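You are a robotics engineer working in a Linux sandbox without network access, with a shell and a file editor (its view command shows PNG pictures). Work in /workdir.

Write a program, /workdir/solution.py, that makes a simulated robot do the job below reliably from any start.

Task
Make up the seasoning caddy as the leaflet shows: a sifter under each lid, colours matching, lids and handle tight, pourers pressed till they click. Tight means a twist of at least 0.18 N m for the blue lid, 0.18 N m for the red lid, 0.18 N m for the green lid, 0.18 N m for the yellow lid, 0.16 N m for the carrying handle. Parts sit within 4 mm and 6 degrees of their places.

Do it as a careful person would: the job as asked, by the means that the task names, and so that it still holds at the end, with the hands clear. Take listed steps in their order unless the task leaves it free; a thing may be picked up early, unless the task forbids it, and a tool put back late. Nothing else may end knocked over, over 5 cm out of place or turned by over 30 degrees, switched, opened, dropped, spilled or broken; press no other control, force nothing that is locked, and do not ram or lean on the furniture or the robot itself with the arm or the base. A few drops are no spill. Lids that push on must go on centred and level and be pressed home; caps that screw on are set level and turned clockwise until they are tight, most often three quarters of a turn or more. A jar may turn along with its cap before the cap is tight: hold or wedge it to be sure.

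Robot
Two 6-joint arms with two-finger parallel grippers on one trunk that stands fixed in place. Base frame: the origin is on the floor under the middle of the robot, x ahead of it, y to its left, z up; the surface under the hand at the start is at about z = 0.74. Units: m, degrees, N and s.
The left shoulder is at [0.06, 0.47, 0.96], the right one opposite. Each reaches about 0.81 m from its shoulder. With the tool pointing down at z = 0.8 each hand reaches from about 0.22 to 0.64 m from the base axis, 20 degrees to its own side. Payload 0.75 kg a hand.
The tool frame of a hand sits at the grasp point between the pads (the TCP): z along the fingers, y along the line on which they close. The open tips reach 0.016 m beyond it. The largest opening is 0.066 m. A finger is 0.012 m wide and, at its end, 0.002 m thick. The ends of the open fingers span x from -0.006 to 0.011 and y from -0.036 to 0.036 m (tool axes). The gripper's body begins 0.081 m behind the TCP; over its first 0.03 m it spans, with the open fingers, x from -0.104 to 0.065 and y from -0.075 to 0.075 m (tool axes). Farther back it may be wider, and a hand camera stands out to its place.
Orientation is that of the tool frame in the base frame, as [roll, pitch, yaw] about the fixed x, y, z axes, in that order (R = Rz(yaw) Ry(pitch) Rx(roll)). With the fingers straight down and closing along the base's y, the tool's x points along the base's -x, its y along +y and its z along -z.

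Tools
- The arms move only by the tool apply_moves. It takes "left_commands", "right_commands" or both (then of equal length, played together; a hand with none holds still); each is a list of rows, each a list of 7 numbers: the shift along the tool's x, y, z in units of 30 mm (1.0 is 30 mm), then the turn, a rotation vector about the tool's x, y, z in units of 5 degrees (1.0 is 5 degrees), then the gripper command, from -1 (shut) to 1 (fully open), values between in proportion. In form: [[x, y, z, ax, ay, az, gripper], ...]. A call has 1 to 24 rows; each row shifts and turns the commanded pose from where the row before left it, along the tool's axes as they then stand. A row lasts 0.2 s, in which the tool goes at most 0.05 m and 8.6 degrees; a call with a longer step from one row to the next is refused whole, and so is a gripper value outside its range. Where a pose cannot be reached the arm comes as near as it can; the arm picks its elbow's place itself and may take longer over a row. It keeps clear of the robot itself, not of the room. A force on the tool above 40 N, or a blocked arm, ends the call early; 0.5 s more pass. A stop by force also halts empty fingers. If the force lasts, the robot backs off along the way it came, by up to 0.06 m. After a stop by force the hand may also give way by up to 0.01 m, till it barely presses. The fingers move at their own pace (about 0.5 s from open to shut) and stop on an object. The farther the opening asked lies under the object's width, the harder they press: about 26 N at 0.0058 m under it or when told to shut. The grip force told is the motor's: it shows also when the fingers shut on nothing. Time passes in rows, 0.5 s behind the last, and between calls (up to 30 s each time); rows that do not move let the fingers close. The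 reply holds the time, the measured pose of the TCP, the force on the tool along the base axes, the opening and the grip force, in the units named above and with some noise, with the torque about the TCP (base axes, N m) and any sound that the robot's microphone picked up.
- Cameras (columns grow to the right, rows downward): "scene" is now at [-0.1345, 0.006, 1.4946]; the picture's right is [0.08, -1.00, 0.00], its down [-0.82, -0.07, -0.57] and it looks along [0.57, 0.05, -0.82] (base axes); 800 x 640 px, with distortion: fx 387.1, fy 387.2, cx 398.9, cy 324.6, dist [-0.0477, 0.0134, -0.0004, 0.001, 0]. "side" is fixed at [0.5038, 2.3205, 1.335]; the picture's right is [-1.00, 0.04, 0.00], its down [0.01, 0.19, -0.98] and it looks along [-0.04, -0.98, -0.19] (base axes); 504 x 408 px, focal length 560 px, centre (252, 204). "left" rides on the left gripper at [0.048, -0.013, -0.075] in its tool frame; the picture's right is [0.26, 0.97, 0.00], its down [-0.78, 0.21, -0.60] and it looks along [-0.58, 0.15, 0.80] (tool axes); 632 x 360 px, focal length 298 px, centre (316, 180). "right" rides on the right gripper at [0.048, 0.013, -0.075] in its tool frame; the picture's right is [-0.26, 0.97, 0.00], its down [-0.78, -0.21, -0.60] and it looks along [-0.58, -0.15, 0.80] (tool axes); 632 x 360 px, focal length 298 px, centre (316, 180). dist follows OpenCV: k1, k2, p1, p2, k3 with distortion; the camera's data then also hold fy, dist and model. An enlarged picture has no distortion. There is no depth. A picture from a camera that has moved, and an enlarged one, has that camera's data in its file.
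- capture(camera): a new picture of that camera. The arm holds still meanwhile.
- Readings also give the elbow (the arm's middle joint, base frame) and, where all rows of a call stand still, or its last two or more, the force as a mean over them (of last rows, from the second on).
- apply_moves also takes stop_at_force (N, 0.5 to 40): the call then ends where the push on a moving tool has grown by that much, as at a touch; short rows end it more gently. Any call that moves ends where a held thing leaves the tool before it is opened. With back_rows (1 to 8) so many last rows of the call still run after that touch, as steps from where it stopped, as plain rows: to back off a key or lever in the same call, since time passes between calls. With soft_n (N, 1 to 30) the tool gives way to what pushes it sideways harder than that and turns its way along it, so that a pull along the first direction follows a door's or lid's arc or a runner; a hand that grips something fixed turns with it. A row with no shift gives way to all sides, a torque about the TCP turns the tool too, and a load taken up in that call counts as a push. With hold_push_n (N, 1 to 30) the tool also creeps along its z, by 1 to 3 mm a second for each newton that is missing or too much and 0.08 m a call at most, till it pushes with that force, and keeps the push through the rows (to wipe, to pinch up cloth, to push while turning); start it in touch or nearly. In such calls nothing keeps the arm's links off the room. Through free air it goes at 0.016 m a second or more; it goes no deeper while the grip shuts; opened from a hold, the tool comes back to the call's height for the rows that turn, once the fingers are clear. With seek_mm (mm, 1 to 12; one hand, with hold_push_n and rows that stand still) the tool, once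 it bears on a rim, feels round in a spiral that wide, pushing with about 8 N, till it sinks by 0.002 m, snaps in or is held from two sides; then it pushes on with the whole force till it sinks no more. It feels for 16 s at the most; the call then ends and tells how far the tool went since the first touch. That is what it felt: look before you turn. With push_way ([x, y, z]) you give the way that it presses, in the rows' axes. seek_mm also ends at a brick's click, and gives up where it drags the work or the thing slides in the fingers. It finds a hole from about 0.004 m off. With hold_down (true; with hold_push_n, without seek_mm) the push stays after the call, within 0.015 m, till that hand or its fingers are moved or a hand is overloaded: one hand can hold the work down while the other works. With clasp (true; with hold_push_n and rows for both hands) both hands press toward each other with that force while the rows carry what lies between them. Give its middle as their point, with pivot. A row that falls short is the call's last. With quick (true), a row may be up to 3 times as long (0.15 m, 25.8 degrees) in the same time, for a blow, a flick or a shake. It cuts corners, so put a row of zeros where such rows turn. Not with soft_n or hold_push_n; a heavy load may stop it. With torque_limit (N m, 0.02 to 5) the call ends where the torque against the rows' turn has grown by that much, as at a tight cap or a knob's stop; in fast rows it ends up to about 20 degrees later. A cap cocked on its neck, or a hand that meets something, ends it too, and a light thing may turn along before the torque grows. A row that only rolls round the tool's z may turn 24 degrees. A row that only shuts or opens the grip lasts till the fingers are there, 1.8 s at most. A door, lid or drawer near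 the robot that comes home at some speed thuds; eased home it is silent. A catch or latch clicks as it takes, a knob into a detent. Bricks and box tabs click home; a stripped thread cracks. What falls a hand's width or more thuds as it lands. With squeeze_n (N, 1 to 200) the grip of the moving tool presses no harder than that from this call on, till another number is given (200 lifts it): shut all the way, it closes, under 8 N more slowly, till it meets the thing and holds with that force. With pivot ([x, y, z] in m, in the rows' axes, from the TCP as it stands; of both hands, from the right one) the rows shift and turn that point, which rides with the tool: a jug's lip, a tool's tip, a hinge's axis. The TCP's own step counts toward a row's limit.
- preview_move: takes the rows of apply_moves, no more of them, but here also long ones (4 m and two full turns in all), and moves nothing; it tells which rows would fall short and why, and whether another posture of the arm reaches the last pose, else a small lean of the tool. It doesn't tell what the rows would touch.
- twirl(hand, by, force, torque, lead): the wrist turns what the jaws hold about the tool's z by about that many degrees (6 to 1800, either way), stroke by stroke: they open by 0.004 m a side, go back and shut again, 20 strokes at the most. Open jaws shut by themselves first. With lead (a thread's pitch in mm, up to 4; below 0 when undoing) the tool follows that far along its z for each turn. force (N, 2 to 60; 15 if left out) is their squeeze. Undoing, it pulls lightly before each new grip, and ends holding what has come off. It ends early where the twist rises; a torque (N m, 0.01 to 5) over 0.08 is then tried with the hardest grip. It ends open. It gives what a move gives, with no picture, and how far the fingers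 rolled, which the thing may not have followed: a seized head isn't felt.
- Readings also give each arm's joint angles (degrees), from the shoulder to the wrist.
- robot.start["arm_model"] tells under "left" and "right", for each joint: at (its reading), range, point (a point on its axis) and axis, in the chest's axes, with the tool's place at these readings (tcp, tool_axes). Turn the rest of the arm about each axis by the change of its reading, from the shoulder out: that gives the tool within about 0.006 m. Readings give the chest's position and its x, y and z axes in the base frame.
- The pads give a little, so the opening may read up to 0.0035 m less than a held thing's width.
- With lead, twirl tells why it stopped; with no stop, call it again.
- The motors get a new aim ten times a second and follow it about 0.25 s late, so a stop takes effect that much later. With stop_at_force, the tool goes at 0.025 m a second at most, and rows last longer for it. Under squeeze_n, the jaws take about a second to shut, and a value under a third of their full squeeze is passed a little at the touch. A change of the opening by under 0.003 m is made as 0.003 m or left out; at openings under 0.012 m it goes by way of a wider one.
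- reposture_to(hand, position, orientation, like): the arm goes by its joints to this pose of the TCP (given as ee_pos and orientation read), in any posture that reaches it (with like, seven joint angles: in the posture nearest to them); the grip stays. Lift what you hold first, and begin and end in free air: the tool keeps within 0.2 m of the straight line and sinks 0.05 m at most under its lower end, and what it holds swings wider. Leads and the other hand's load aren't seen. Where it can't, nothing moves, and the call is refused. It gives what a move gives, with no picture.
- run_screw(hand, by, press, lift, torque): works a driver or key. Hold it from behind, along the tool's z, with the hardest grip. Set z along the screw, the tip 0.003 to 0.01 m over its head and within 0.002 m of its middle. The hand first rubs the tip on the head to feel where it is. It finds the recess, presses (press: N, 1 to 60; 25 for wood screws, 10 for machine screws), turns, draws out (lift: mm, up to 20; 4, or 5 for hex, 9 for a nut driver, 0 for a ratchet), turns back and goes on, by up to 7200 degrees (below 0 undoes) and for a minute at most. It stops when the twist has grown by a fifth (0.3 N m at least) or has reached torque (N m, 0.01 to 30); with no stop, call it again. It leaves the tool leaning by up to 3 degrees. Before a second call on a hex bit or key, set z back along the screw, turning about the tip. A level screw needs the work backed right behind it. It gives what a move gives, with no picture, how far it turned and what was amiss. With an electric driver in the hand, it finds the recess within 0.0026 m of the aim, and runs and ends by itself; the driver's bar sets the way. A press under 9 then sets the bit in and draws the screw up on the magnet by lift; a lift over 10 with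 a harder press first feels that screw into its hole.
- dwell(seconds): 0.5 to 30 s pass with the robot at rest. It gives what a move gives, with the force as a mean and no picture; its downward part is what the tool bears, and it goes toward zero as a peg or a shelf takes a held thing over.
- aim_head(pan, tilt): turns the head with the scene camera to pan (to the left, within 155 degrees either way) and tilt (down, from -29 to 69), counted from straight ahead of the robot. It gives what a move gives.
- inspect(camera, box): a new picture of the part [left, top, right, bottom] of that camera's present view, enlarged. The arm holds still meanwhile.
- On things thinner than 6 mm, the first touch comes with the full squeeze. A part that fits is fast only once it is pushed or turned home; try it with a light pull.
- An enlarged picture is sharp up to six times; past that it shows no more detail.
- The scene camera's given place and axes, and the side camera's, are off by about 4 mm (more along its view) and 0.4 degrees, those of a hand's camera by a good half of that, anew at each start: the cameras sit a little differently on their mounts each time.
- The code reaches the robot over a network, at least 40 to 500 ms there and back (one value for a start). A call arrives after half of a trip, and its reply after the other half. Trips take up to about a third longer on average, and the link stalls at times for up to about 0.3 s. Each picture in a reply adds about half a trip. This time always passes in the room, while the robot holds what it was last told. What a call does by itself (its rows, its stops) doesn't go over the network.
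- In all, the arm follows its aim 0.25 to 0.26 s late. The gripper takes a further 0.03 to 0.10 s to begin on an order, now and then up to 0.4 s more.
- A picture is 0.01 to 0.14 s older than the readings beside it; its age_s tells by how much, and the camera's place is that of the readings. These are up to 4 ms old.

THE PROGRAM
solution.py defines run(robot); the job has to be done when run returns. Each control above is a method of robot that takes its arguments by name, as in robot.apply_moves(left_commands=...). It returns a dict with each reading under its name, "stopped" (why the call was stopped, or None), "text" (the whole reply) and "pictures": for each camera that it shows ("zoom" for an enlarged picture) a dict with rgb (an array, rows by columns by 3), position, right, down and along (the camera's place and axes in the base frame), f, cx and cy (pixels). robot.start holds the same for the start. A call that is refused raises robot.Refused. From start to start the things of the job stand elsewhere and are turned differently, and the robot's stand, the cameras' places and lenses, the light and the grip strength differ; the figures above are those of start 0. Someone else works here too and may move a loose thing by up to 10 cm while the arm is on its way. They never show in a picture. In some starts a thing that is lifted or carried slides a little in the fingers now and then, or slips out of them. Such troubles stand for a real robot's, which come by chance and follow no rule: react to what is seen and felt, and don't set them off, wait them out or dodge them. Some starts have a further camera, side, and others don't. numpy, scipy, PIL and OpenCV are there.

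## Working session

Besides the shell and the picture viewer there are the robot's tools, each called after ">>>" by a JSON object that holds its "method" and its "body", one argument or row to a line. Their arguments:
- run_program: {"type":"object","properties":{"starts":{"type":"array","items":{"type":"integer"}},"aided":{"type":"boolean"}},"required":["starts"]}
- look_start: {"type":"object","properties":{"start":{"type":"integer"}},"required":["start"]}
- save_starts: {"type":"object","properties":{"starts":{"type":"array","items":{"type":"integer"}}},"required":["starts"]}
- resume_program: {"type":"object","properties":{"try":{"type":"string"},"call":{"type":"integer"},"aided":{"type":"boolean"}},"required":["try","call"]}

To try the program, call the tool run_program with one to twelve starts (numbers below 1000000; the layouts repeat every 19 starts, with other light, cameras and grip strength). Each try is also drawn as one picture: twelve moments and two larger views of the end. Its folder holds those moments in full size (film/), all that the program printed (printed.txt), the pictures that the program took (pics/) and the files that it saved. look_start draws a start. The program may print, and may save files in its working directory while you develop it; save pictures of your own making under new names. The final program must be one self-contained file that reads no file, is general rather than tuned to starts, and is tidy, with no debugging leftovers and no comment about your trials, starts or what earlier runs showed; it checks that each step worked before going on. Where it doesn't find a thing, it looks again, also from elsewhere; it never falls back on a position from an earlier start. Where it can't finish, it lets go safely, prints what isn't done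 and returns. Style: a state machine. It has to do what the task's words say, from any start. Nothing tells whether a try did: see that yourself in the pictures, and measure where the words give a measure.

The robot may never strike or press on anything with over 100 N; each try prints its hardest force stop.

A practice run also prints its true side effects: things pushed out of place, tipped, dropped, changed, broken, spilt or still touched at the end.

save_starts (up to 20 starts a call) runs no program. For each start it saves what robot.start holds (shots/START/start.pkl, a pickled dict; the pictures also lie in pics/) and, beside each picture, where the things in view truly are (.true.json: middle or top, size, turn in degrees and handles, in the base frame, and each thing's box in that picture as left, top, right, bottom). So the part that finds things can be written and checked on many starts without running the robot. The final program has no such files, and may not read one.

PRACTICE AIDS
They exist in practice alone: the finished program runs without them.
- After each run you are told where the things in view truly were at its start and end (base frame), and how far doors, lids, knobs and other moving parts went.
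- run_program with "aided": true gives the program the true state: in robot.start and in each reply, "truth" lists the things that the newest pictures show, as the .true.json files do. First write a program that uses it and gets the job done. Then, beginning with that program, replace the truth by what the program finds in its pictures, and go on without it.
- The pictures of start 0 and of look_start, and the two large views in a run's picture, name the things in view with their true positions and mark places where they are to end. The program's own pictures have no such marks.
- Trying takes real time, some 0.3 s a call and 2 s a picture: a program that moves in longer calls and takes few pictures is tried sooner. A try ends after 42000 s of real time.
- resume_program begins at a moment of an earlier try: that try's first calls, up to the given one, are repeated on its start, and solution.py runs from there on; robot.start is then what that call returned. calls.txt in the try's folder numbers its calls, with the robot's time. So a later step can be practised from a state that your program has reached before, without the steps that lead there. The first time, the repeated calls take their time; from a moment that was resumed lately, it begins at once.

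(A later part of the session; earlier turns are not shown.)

View /workdir/tmp/b.png

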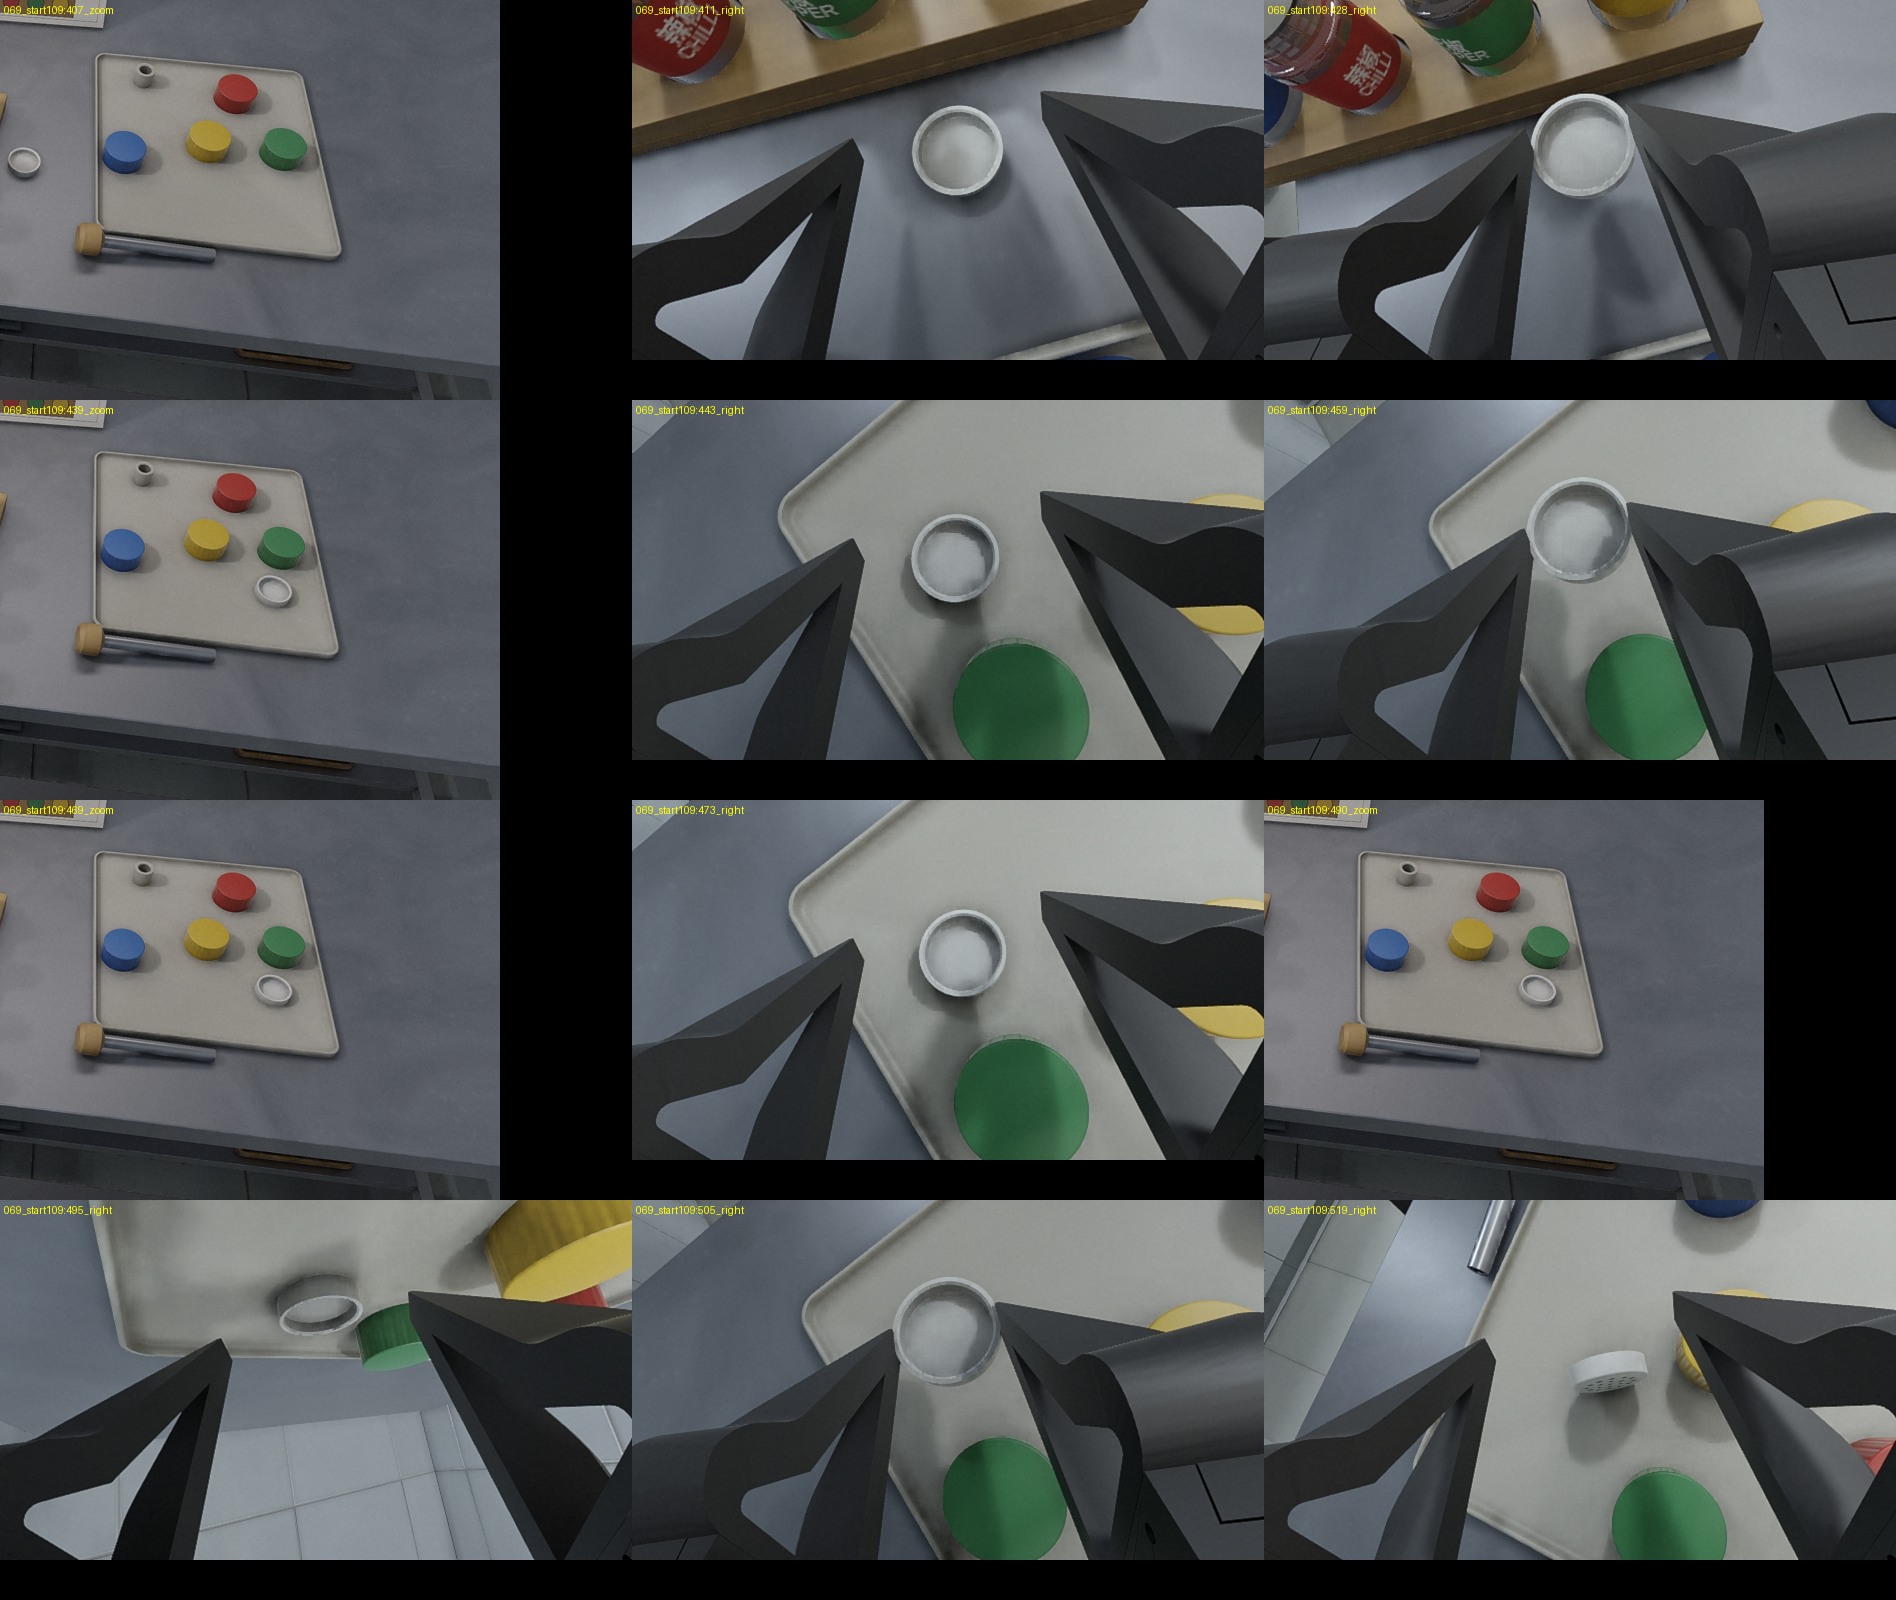

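View /workdir/tmp/c.png

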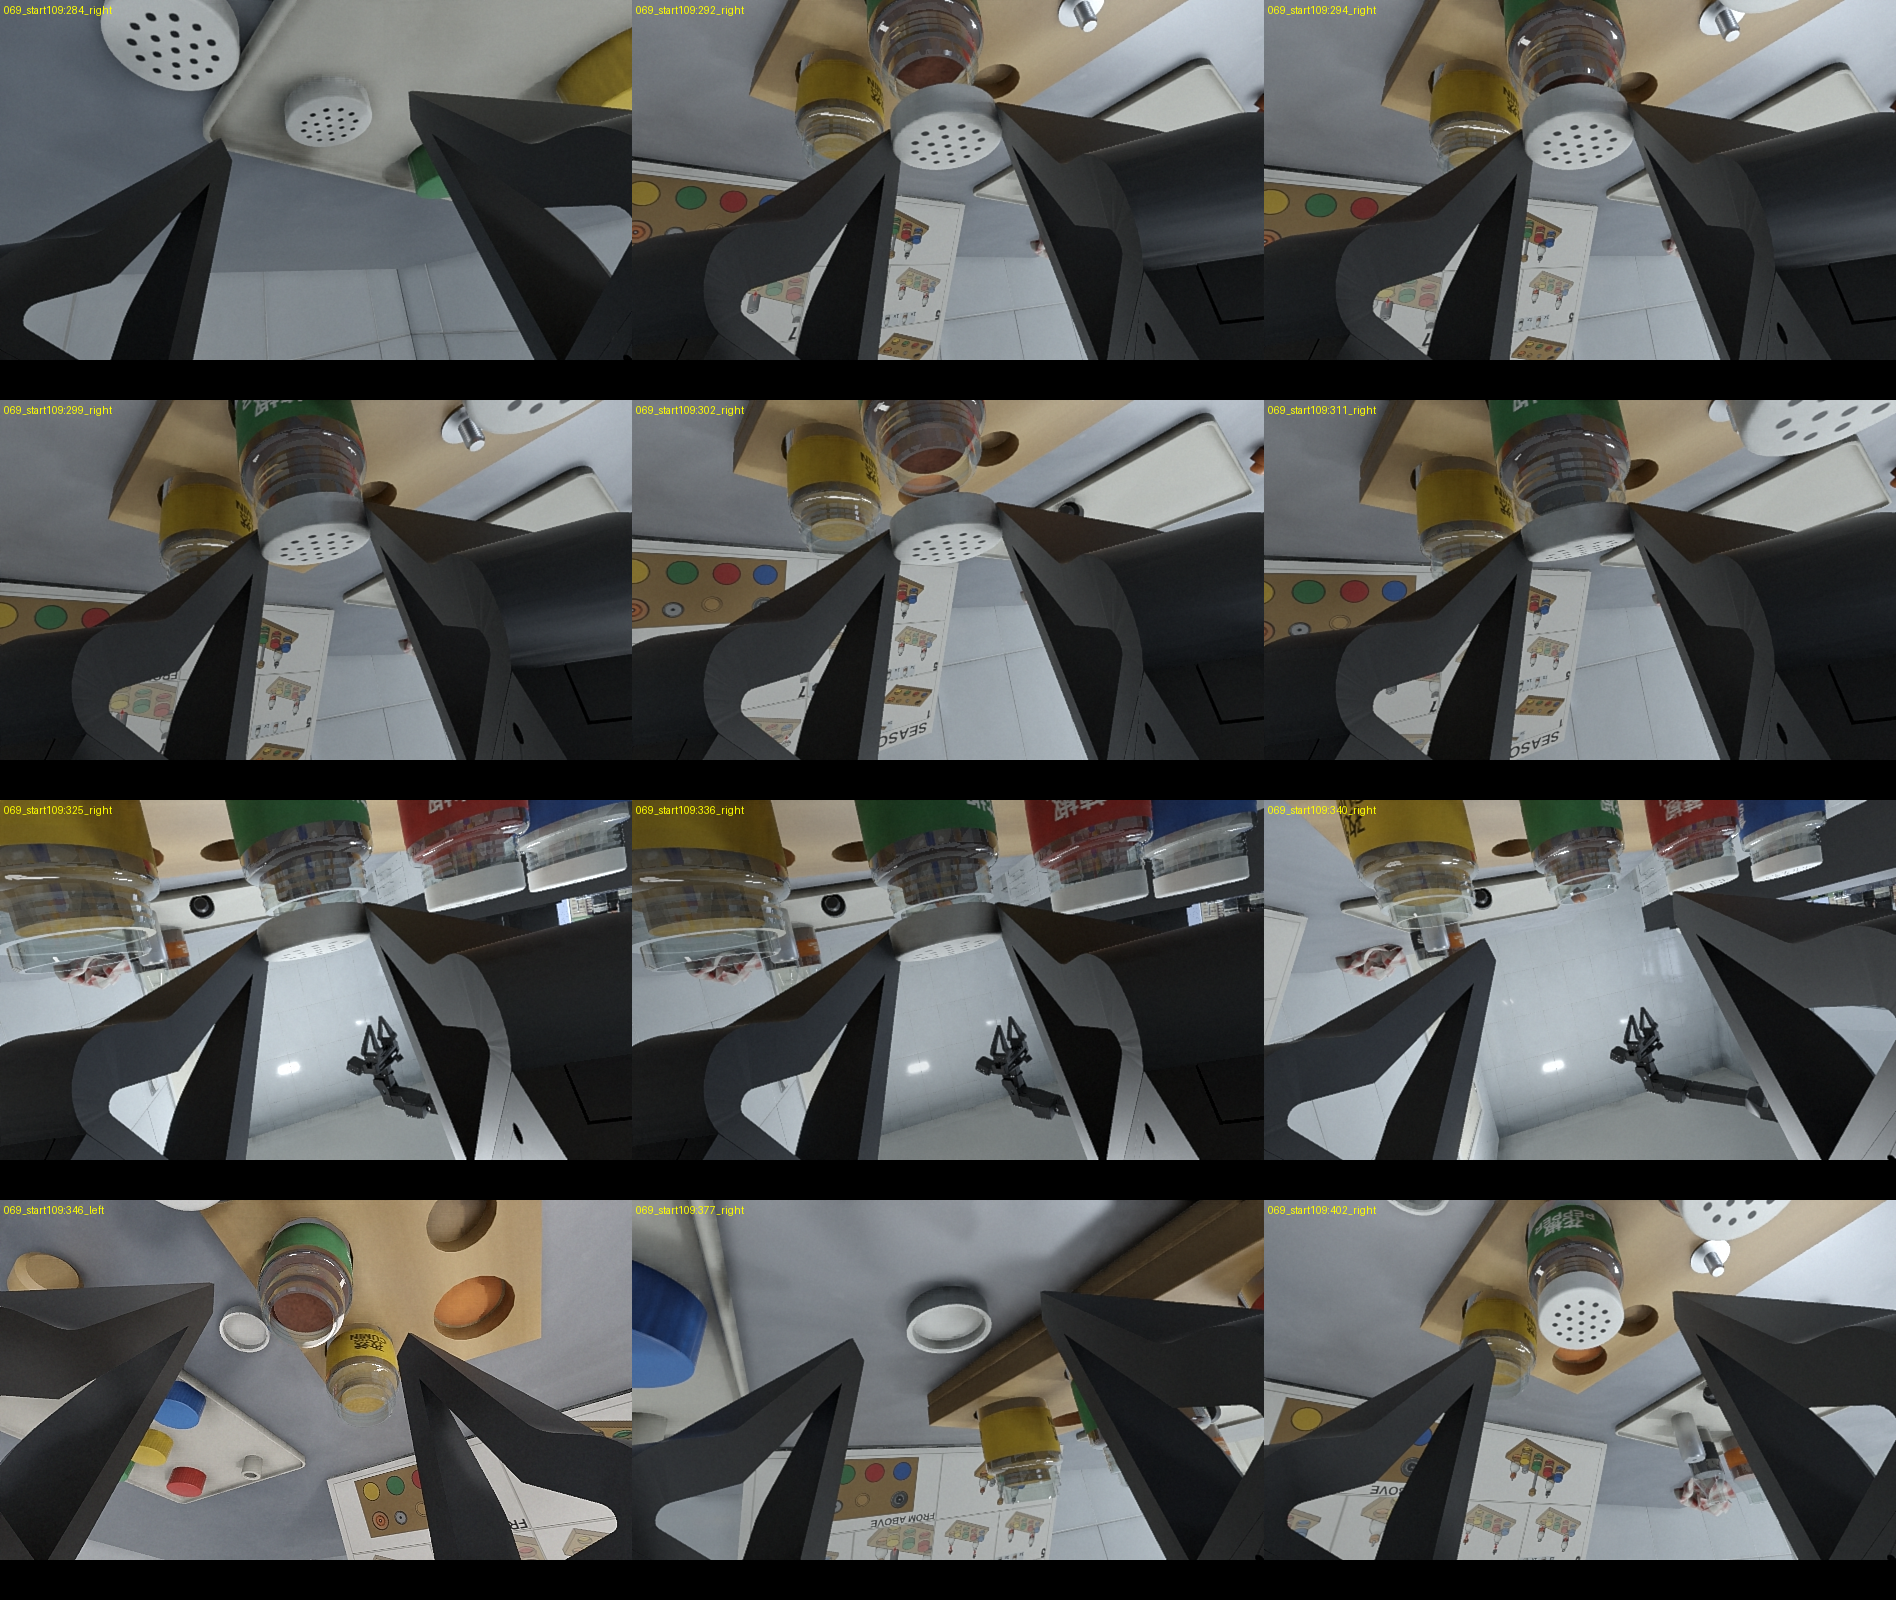

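```bash
cd /workdir && wc -l src/* && cat src/80_job.py
```

```text
    25 src/00_head.py
    88 src/10_geom.py
   245 src/20_arm.py
   231 src/30_view.py
   140 src/40_caddy.py
   295 src/45_parts.py
   315 src/50_hand.py
   156 src/55_world.py
   390 src/60_plan.py
   162 src/70_eye.py
   533 src/80_job.py
  2580 total


# ---------------------------------------------------------------- the job

PITCH = {"lid": 0.003, "handle": 0.00125}
# In N m: the twist that counts as tight, and what at least is allowed for the friction in the wrist.
TIGHT, LEAST_IDLE_TWIST = 0.18, 0.15
# Downward pushes in N: to seat a part, to keep a jar from turning along, and to make a pourer click.
SEATING_PUSH = 4.0
SCREW_PUSHES = (9.0, 13.0)
PRESS_PUSHES = (0, 6, 12, 16, 19, 22, 24, 26, 28, 30, 32)
# Where a part is tried again when it has met the rim of its seat.
RETRY_OFFSETS = [np.zeros(3), np.zeros(3), *(0.0013 * heading(np.array([0, 180, 90, 270]) * DEG))]
# How far above its home a cap that has come tight may seem to stand; higher up, it has jammed on its thread.
HOME_TOLERANCE = 0.003
# The match from which a part counts as seen on its seat; a bare neck or well has much the same outline.
SEATED = {"jar": 0.48, "cruet": 0.59, "lid": 0.47, "handle": 0.48, "holder": 0.49, "pourer": 0.5, "sifter": 0.77}
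# How many failures, and how many moves of its part to another spot, a step may take.
ATTEMPTS, RELAYS = 10, 20


class Job:
    """The state machine. Each state is a method that does its work and returns the next state."""

    def __init__(self, robot):
        self.robot = robot
        self.hands = [Hand(robot, side) for side in SIDES]
        self.eye = Eye(robot)
        self.world = None
        self.steps = list(ASSEMBLY)
        self.source = self.stance = self.seen_near = None
        self.slides = self.searches = self.relays = 0
        self.failures = Counter()
        self.shaken = False

    def run(self, state):
        while state:
            try:
                state = state()
            except (Trouble, ValueError, self.robot.Refused) as trouble:
                # A ValueError comes from a fit to a picture that shows nothing to fit to.
                print(f"{self.doing()}: {trouble}")
                state = self.recover

    def doing(self):
        return step_name(*self.steps[0]) if self.steps else "clearing the hands"

    # -- moves that mind the room

    def other(self, hand):
        return self.hands[hand is self.hands[0]]

    def carrier(self):
        return next(hand for hand in self.hands if hand.held)

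    def upper_first(self):
        return sorted(self.hands, key=lambda hand: -hand.pose()[0][2])

    def travel(self, hand, q, opening=None):
        """Takes a hand over everything to these joint readings."""
        hand.opening = opening or hand.opening
        other = self.other(hand)
        route = None if q is None else plan_route(hand, Relief(self.world), hand.q, q, max(hand.opening, hand.width),
                                                  other.points(other.q, other.width))
        if route is None:
            raise Trouble(f"no free way for the {hand.name} hand")
        hand.run([q for a, b in itertools.pairwise(route) for q in joint_steps(a, b)])

    def hover(self, stance, point, height):
        """Takes the open hand at least this high over a stance, and returns its view of a point there."""
        self.travel(stance.hand, viewpoint(Relief(self.world), stance, point, height), OPEN)
        return stance.hand.look()

    def descend(self, stance, p, R, height):
        """Takes a hand to this height over a pose near a stance, and straight down to that pose."""
        hand = stance.hand
        q = hand.solve(p, R, stance.q)
        self.travel(hand, q if q is None else raised(hand, q, p[2] + height), None if hand.held else stance.opening)
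        hand.move(p + 0.02 * UP, R)
        hand.settle(p, R)

    def reach(self, stance, part):
        """Takes the open hand down round a part that lies a little off where a stance expects it."""
        self.descend(stance, grasp_point(part, stance.grasp, stance.R), stance.R, clearance(part, stance))

    def park(self, *hands):
        for hand in hands or self.upper_first():
            if not hand.parked():
                self.travel(hand, hand.rest)
                hand.restart(hand.rest)

    # -- looks at the caddy

    def see_caddy(self, hand, view):
        """Brings the caddy's pose up to date from a hand's view. Returns whether it has stayed where it was."""
        last, other = self.world.caddy, self.other(hand)
        covering = ([hand.carried()] if hand.held else []) + ([] if other.parked() else [other])
        if not follow_caddy(self.world, view, covering):
            raise Trouble(f"the {hand.name} camera does not make out the caddy")
        return norm(self.world.caddy.p - last.p) + 0.15 * abs(wrap(self.world.caddy.yaw - last.yaw)) < 0.008

    def see_work(self, hand):
        """Looks at the part in a hand and at its seat. Returns whether both have stayed where they were."""
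        view = hand.look()
        steady = [hand.see_load(view), self.see_caddy(hand, view)]
        follow_stack(self.world, view.without([hand.carried()]), self.steps[0][1])
        return all(steady)

    def see_seated(self, stance):
        """Hovers over a stance, and returns the part of the present step as the camera sees it on its seat; or None."""
        part, site = self.steps[0]
        top, seat = self.world.on_caddy(part.kind, site), SEATS[part.kind]
        view = self.hover(stance, top.mark, clearance(top, stance))
        if not self.see_caddy(stance.hand, view):
            raise Trouble("the caddy has moved")
        view = view.without(self.world.before(top, view.p))
        fits = [fit_part(view, self.world.seat(part, site, height), np.diag([0.0015, 0.0015, 0.003]),
                         np.diag([1, 1, 0]) * DEG, (0.004, 0.003, 0.002, 0.001, 0.001))
                for height in np.arange(seat.home, seat.rest + 0.007, 0.003)]
        found = max(fits, key=lambda fit: fit.plainness(view) - 5 * abs(fit.p[2] - top.p[2]))
        if found.match(view) > SEATED[part.kind]:
            return found
        # A lid may also hang cocked on the jar's neck.
        neck = level_grid(top.p[:2] - 0.015, top.p[:2] + 0.015, top.p[2], 0.003).reshape(-1, 3)
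        cocked = part.kind == "lid" and find_resting(view, Fallen(part.kind, part.colour), neck)
        return cocked if cocked and cocked.shows_in(view) else None

    def sight_top(self, stance):
        """Hovers over a stance, and returns the part of the present step upright where the camera sees it."""
        top = self.see_seated(stance)
        if top is None or top.fallen:
            raise Trouble("it is not seen on its seat")
        top = top.pointing(UP)
        self.world.fit(top, self.steps[0][1])
        return top

    def to_go(self, part):
        """How far the part of the present step stands above its home."""
        return part.p[2] - self.world.caddy.site(self.steps[0][1], SEATS[part.kind].home)[2]

    # -- states: getting ready

    def set_up(self):
        """Takes stock of the table, and calibrates each hand on the caddy."""
        for hand in self.hands:
            hand.swing(hand.rest)
            hand.restart(hand.rest)
        world = self.eye.first_survey()
        self.eye.survey(world, SIDES)
        for hand in self.hands:
            hand.calibrate(world.caddy)
        self.world = world
        return self.survey

    def survey(self):
        self.park()
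        if not self.steps:
            return self.finish
        self.eye.survey(self.world, SIDES if self.world.missing else [USUAL_SIDE[self.steps[0][0].kind]])
        return self.slide

    def slide(self):
        """Draws the caddy to where both hands can work on it."""
        part, site = self.steps[0]
        path = plan_slide(self.world) if self.slides < 8 else None
        hand, pinch, count = plan_pinch(self.world, self.hands, path) if path else (None, None, 0)
        if hand is None:
            return self.check if (part.kind, site) in self.world.fitted else self.fetch
        self.slides += 1
        wall = pinch[0]
        p, R = pinch_pose(path[0], *pinch)
        stance = Stance(0, hand, None, p, R, hand.solve(p, R), wall.width + 0.016)
        if not self.see_caddy(hand, self.hover(stance, p, 0.04)):
            raise Trouble("the caddy has moved")
        self.descend(stance, *pinch_pose(self.world.caddy, *pinch), 0.04)
        hand.close_on(wall.width)
        hand.run(hand.path([pinch_pose(caddy, *pinch) for caddy in path[1:count]]), free=False)
        hand.release(stance.opening)
        self.world.caddy = path[count - 1]
        hand.rise(0.04)
        return self.survey

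    # -- states: bringing a part

    def candidates(self):
        """The loose parts that would do for the present step."""
        wanted = self.steps[0][0]
        return [part for part in self.world.loose if (part.kind, part.colour) == (wanted.kind, wanted.colour)]

    def target(self):
        part, site = self.steps[0]
        return self.world.seat(part, site, SEATS[part.kind].rest)

    def search(self):
        """Looks all over the table for a part that has not been seen standing, and that may have fallen."""
        part = self.steps[0][0]
        for view, spot, reach in self.search_views():
            for wanted in (part, Fallen(part.kind, part.colour)):
                find_missing(self.world, view, [wanted], spot, reach)
                if self.candidates():
                    self.park()
                    return self.fetch
        self.world.doubtful = []
        raise Trouble("it is nowhere to be seen")

    def search_views(self):
        """Views with the spot and the reach to search in each: every other time the scene camera's, then the hands'."""
        self.searches += 1
        if self.searches % 2:
            yield from ((view, spot, 0.25) for view, spot in self.eye.areas(self.world, SIDES).values())
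        for hand in self.hands:
            for spot, q in plan_lookouts(self.world, hand, (self.searches % 3 - 1) * 60 * DEG):
                self.travel(hand, q, OPEN)
                yield hand.look(), spot, 0.16
            self.park()

    def fetch(self):
        """Picks the part up so that the same hand can seat it."""
        if not self.candidates():
            return self.search
        site = self.steps[0][1]
        under = self.world.stack(site)
        if self.shaken and under and all(norm((part.p - under[-1].p)[:2]) > 0.035 for part in self.candidates()):
            # After a failure, what the part goes on is checked once more.
            self.steps.insert(0, (under[-1], site))
            return self.check
        plans = [(plan_transfer(self.hands, Relief(self.world, [part]), part, self.target(), GRIPS[part.kind]), part)
                 for part in self.candidates() if not part.fallen]
        plans = [(*plan, part) for plan, part in plans if plan]
        if not plans:
            return self.relay
        _, stance, _, part = min(plans, key=lambda plan: plan[0])
        return self.place if self.pick(part, stance) else self.fetch

    def relay(self):
        """Moves the part to a spot from which a hand can seat it; stands it up again if it has fallen."""
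        self.relays += 1
        if self.relays > RELAYS:
            return self.give_up
        for nudge, part in itertools.product((0, 0.006, 0.012), self.candidates()):
            relief = Relief(self.world, [part])
            relief.pare(part.middle, nudge)
            plan = plan_relay(self.world, self.hands, relief, part, self.target())
            if plan:
                _, pick, drop, spot = plan
                if not self.pick(part, pick):
                    return self.fetch
                if part.fallen:
                    pick.hand.see_load(pick.hand.look())
                self.set_down(drop, spot)
                return self.survey
        # What no hand can take may be a look-alike, so the next search passes it over.
        print(f"{self.doing()}: no hand can bring it")
        self.world.doubtful += self.candidates()
        self.world.loose = [part for part in self.world.loose if part not in self.world.doubtful]
        self.park()
        return self.search

    def pick(self, part, stance):
        """Takes a part up. False if, seen from near by, it lies so differently that it needs a new plan."""
        hand = stance.hand
        self.park(self.other(hand))
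        view = self.hover(stance, part.mark, clearance(part, stance))
        self.world.loose.remove(part)
        doubt = 1.0 if any(part.kind in step for step in self.failures) else SURE[part.kind]
        found = refind(self.world, view, part, 0.009, doubt)
        if found is None:
            self.world.doubtful += [part] if self.shaken else []
            raise Trouble(f"the {hand.name} camera does not see it where it was")
        if angle_between(part.axis, found.axis) > (25 if part is self.seen_near else 8) * DEG:
            self.world.loose.append(found)
            if part is self.seen_near:
                raise Trouble("two looks at it do not agree")
            self.seen_near = found
            return False
        stance = stance._replace(R=between(part.axis, found.axis) @ stance.R)
        self.reach(stance, found)
        p = grasp_point(found, stance.grasp, stance.R)
        if hand.pose()[0][2] > p[2] + 0.002:
            # A fingertip stands on a tray's rim, and comes off it as the fingers draw in.
            hand.grip(width_at(part, stance.grasp.height) + 0.002)
            hand.settle(p, stance.R)
        hand.take(found, stance.grasp)
        self.source = found
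        hand.rise(0.04)
        hand.check_load()
        return True

    def set_down(self, stance, part):
        """Sets what a hand holds down in the pose of this part, and lets go."""
        hand = stance.hand
        self.descend(stance, *hand.placing(part.p, stance.R, part.axis), 0.035)
        hand.release(stance.opening)
        self.world.loose.append(Laid(part.kind, part.colour, part.p, part.axis) if part.fallen else part)
        hand.rise(clearance(part, stance))

    def put_away(self, hand):
        """Sets what a hand holds down on a bare spot near by, or else where it came from."""
        relief = Relief(self.world)
        spots = itertools.islice(free_spots(self.world, relief, hand.held, (hand.pose()[0] + self.source.p) / 2), 40)
        options = [(stance, spot) for spot in [*spots, self.source]
                   for stance in stances(hand, relief, spot, hand.grasp, 0.035)[:1]]
        if not options:
            raise Trouble(f"the {hand.name} hand finds no place for the {hand.held}")
        self.set_down(*min(options, key=lambda option: option[0].cost))

    def place(self):
        """Sets the held part into its seat and lets go. Where it meets the rim, it is lifted and tried again."""
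        hand, (part, site) = self.carrier(), self.steps[0]
        for offset in RETRY_OFFSETS:
            stance = self.line_up(hand)
            if self.insert(hand, stance.R, offset):
                break
        else:
            raise Trouble("it does not go into its seat")
        seated = hand.carried()
        hand.release(stance.opening)
        self.world.fit(part.posed(at_height(seated.mark, self.target().p[2])), site)
        hand.rise(clearance(seated, stance))
        self.stance = stance
        return self.check

    def over_seat(self, hand, near, height, offset=0):
        """The tool pose nearest to the axes `near` that holds the part upright at this height in or over its seat."""
        return hand.placing(self.world.seat(*self.steps[0], height).p + offset, near)

    def line_up(self, hand):
        """Holds the part just over its seat, and returns the stance in which to lower it."""
        entry = SEATS[hand.held.kind].entry
        for _ in range(5):
            options = stances(hand, Relief(self.world), self.target(), hand.grasp, 0.03)
            if not options:
                raise Trouble(f"the {hand.name} hand cannot reach its seat")
            stance = min(options, key=lambda stance: stance.cost + 0.2 * norm(stance.q - hand.q))
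            self.travel(hand, hand.solve(*self.over_seat(hand, stance.R, entry + 0.016), stance.q))
            if self.see_work(hand):
                hand.move(*self.over_seat(hand, stance.R, entry + 0.008))
                if self.see_work(hand):
                    return stance
        raise Trouble("things keep moving")

    def insert(self, hand, near, offset):
        """Lowers the held part into its seat. If it does not go in, lifts it again and returns False."""
        seat = SEATS[hand.held.kind]

        def pose(height):
            return self.over_seat(hand, near, height, offset)

        def is_down():
            part = hand.carried()
            off = part.p - self.target().p
            return off[2] < 0.4 * (seat.entry - seat.rest) and norm(off[:2]) < 0.007 and part.axis[2] > np.cos(8 * DEG)

        hand.settle(*pose(seat.entry + 0.004))
        above = pose(seat.entry + 0.014)
        hand.move(*pose(seat.rest - 0.002), step=0.005, free=False)
        if not is_down():
            hand.move(*pose(seat.rest - 0.002), force=-SEATING_PUSH * UP, free=False)
        hand.ease()
        hand.see_load(hand.look())
        if is_down():
            return True
        hand.move(*above, free=False)
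        return False

    def check(self):
        """Looks whether the part sits in its seat, if need be from several sides."""
        part, site = self.steps[0]
        found = None
        for stance in itertools.islice(self.viewing_stances(), 3):
            self.park(self.other(stance.hand))
            found, target = self.see_seated(stance) or found, self.target()
            if found and norm((found.p - target.p)[:2]) < 0.003 and found.p[2] < target.p[2] + 0.003 \
                    and found.axis[2] > np.cos(5 * DEG):
                self.world.fit(part.posed(at_height(found.p, min(found.p[2], target.p[2]))), site)
                self.world.align(site, found.mark)
                return {"lid": self.screw, "handle": self.screw, "pourer": self.press}.get(part.kind, self.step_done)
        del self.world.fitted[part.kind, site]
        self.world.loose += [found] if found else []
        raise Trouble("it does not sit in its seat")

    def viewing_stances(self):
        """The stance that set the part in, if the hand is still there; then others, each unlike those before."""
        part, site = self.steps[0]
        used = [self.stance] if self.stance and not self.stance.hand.parked() else []
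        yield from used
        for stance in plan_pick(self.hands, self.at_site(), self.world.on_caddy(part.kind, site), GRIPS[part.kind]):
            if not any(alike(stance.R, other.R) for other in used):
                used.append(stance)
                yield stance

    # -- states: fastening a part

    def at_site(self):
        """The relief without the parts at the present step's site."""
        return Relief(self.world, [key for key in self.world.fitted if key[1] == self.steps[0][1]])

    def screw(self):
        """Runs a lid or the handle down its thread. The handle comes tight so, as the caddy holds against it."""
        part, site = self.steps[0]
        run = plan_stroke(self.hands, self.at_site(), self.world.on_caddy(part.kind, site))
        if run is None:
            raise Trouble("no hand can turn it")
        self.park(self.other(run[0].hand))
        cap = self.sight_top(run[0])
        for push in SCREW_PUSHES:
            tight = self.turn(run, cap, push, feel=part.kind == "handle")
            cap = self.sight_top(run[0])
            if part.kind == "lid" and self.to_go(cap) < 0.002:
                break
            if tight and self.to_go(cap) < HOME_TOLERANCE:
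                return self.step_done
        if part.kind == "handle":
            raise Trouble("it does not come tight")
        return self.tighten

    def tighten(self):
        """One hand holds a jar while the other twists its lid tight."""
        site = self.steps[0][1]
        jar, lid = self.world.on_caddy("jar", site), self.world.on_caddy("lid", site)
        plan = plan_tightening(self.hands, self.at_site(), jar, lid)
        if plan is None:
            raise Trouble("the hands cannot both reach it")
        _, hold, run = plan
        holder, turner = hold.hand, run[0].hand
        self.park(turner)
        self.reach(hold, jar.posed(at_height(self.sight_top(hold).p, jar.p[2])))
        holder.close_on(width_at(jar, hold.grasp.height))
        holding = holder.q
        tight = self.turn(run, self.sight_top(run[0]), SEATING_PUSH, feel=True)
        self.park(turner)
        holder.run([holding], free=False)
        holder.release(hold.opening)
        holder.rise(clearance(lid, hold))
        if not tight or self.to_go(self.sight_top(hold)) > HOME_TOLERANCE:
            raise Trouble("it does not come tight")
        return self.step_done

    def turn(self, run, cap, push, feel):
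        """Turns a cap home, stroke by stroke, and takes the hand off. With feel, returns whether it came tight."""
        hand = run[0].hand
        self.reach(run[0], cap)
        hand.run(hand.path([(grasp_point(cap, stance.grasp, stance.R), stance.R) for stance in run[1:5]]))
        limit = max(hand.twist(), LEAST_IDLE_TWIST) + TIGHT if feel else None
        sinking, over = PITCH[cap.kind] * swept(run) / (2 * np.pi), 0
        for _ in np.arange(0, max(self.to_go(cap), 0) + (0.0015 if feel else 0.0005), sinking):
            over += hand.stroke(run, cap, push, limit)
            cap = cap.shifted(-np.clip(self.to_go(cap), 0, sinking) * UP)
            if over >= 2:
                break
        self.world.fit(cap, self.steps[0][1])
        hand.rise(clearance(cap, run[0]))
        return over >= 2

    def press(self):
        """Presses a pourer by its collar, with a fingertip on each side of its spout, till it clicks."""
        if any(hand.heard_click for hand in self.hands):
            return self.step_done
        part, site = self.steps[0]
        options = plan_pick(self.hands, self.at_site(), self.world.on_caddy(part.kind, site), PRESS)
        if not options:
            raise Trouble("no hand can press it")
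        stance = options[0]
        hand, R = stance.hand, stance.R
        self.park(self.other(hand))
        pourer = self.sight_top(stance)
        # Leaning fingers bear with a corner of their tips.
        p = grasp_point(pourer, stance.grasp, R) - 0.004 * min(stance.grasp.angle / (15 * DEG), 1) * R[:, 0]
        self.descend(stance._replace(opening=0.014), p + 0.004 * UP, R, 0.035)
        for push in PRESS_PUSHES:
            hand.run(hand.path([(p, R)]), force=-push * UP, free=False)
            if hand.heard_click:
                break
        hand.move(p + 0.01 * UP, R, free=False)
        hand.rise(0.025)
        if not hand.heard_click:
            raise Trouble("it does not click")
        self.sight_top(stance)
        return self.step_done

    def step_done(self):
        print(f"{self.doing()}: done")
        self.steps.pop(0)
        self.searches, self.relays, self.shaken, self.world.doubtful = 0, 0, False, []
        for hand in self.hands:
            hand.mishaps, hand.heard_click = [], False
        return self.survey

    # -- states: trouble, and the end

    def recover(self):
        """Takes the hands off the work after a failure, and puts back what they hold."""
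        self.failures[self.doing()] += 1
        failures, self.shaken = self.failures[self.doing()], True
        if failures > ATTEMPTS + 2:
            return self.give_up
        for hand in self.upper_first() if self.world else []:
            if hand.held and not hand.has_load():
                if norm((hand.carried().p - self.target().p)[:2]) < 0.02:
                    # It may have dropped into its seat, which is checked next.
                    self.world.fit(self.target(), self.steps[0][1])
                hand.held = None
            if not hand.parked():
                hand.mishaps.append(hand.pose()[1])
                hand.withdraw()
            if hand.held:
                self.put_away(hand)
            self.park(hand)
            hand.restart(hand.rest)
        if failures >= ATTEMPTS:
            return self.give_up
        return self.survey if self.world else self.set_up

    def give_up(self):
        """Lowers whatever a hand still holds onto what lies under it, lets go, and tells what is left."""
        for hand in self.hands:
            with contextlib.suppress(Trouble, self.robot.Refused):
                if hand.held:
                    points = hand.points(hand.q, hand.width)
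                    room = np.min(points[:, 2] - Relief(self.world).under(points, 0.002))
                    hand.move(hand.pose()[0] - room * UP, step=0.012)
                    hand.held = None
                if not hand.parked():
                    hand.withdraw()
        print("Not done:", ", ".join(step_name(*step) for step in self.steps) or "clearing the hands")

    def finish(self):
        print("The caddy is made up.")


def run(robot):
    job = Job(robot)
    job.run(job.set_up)
```

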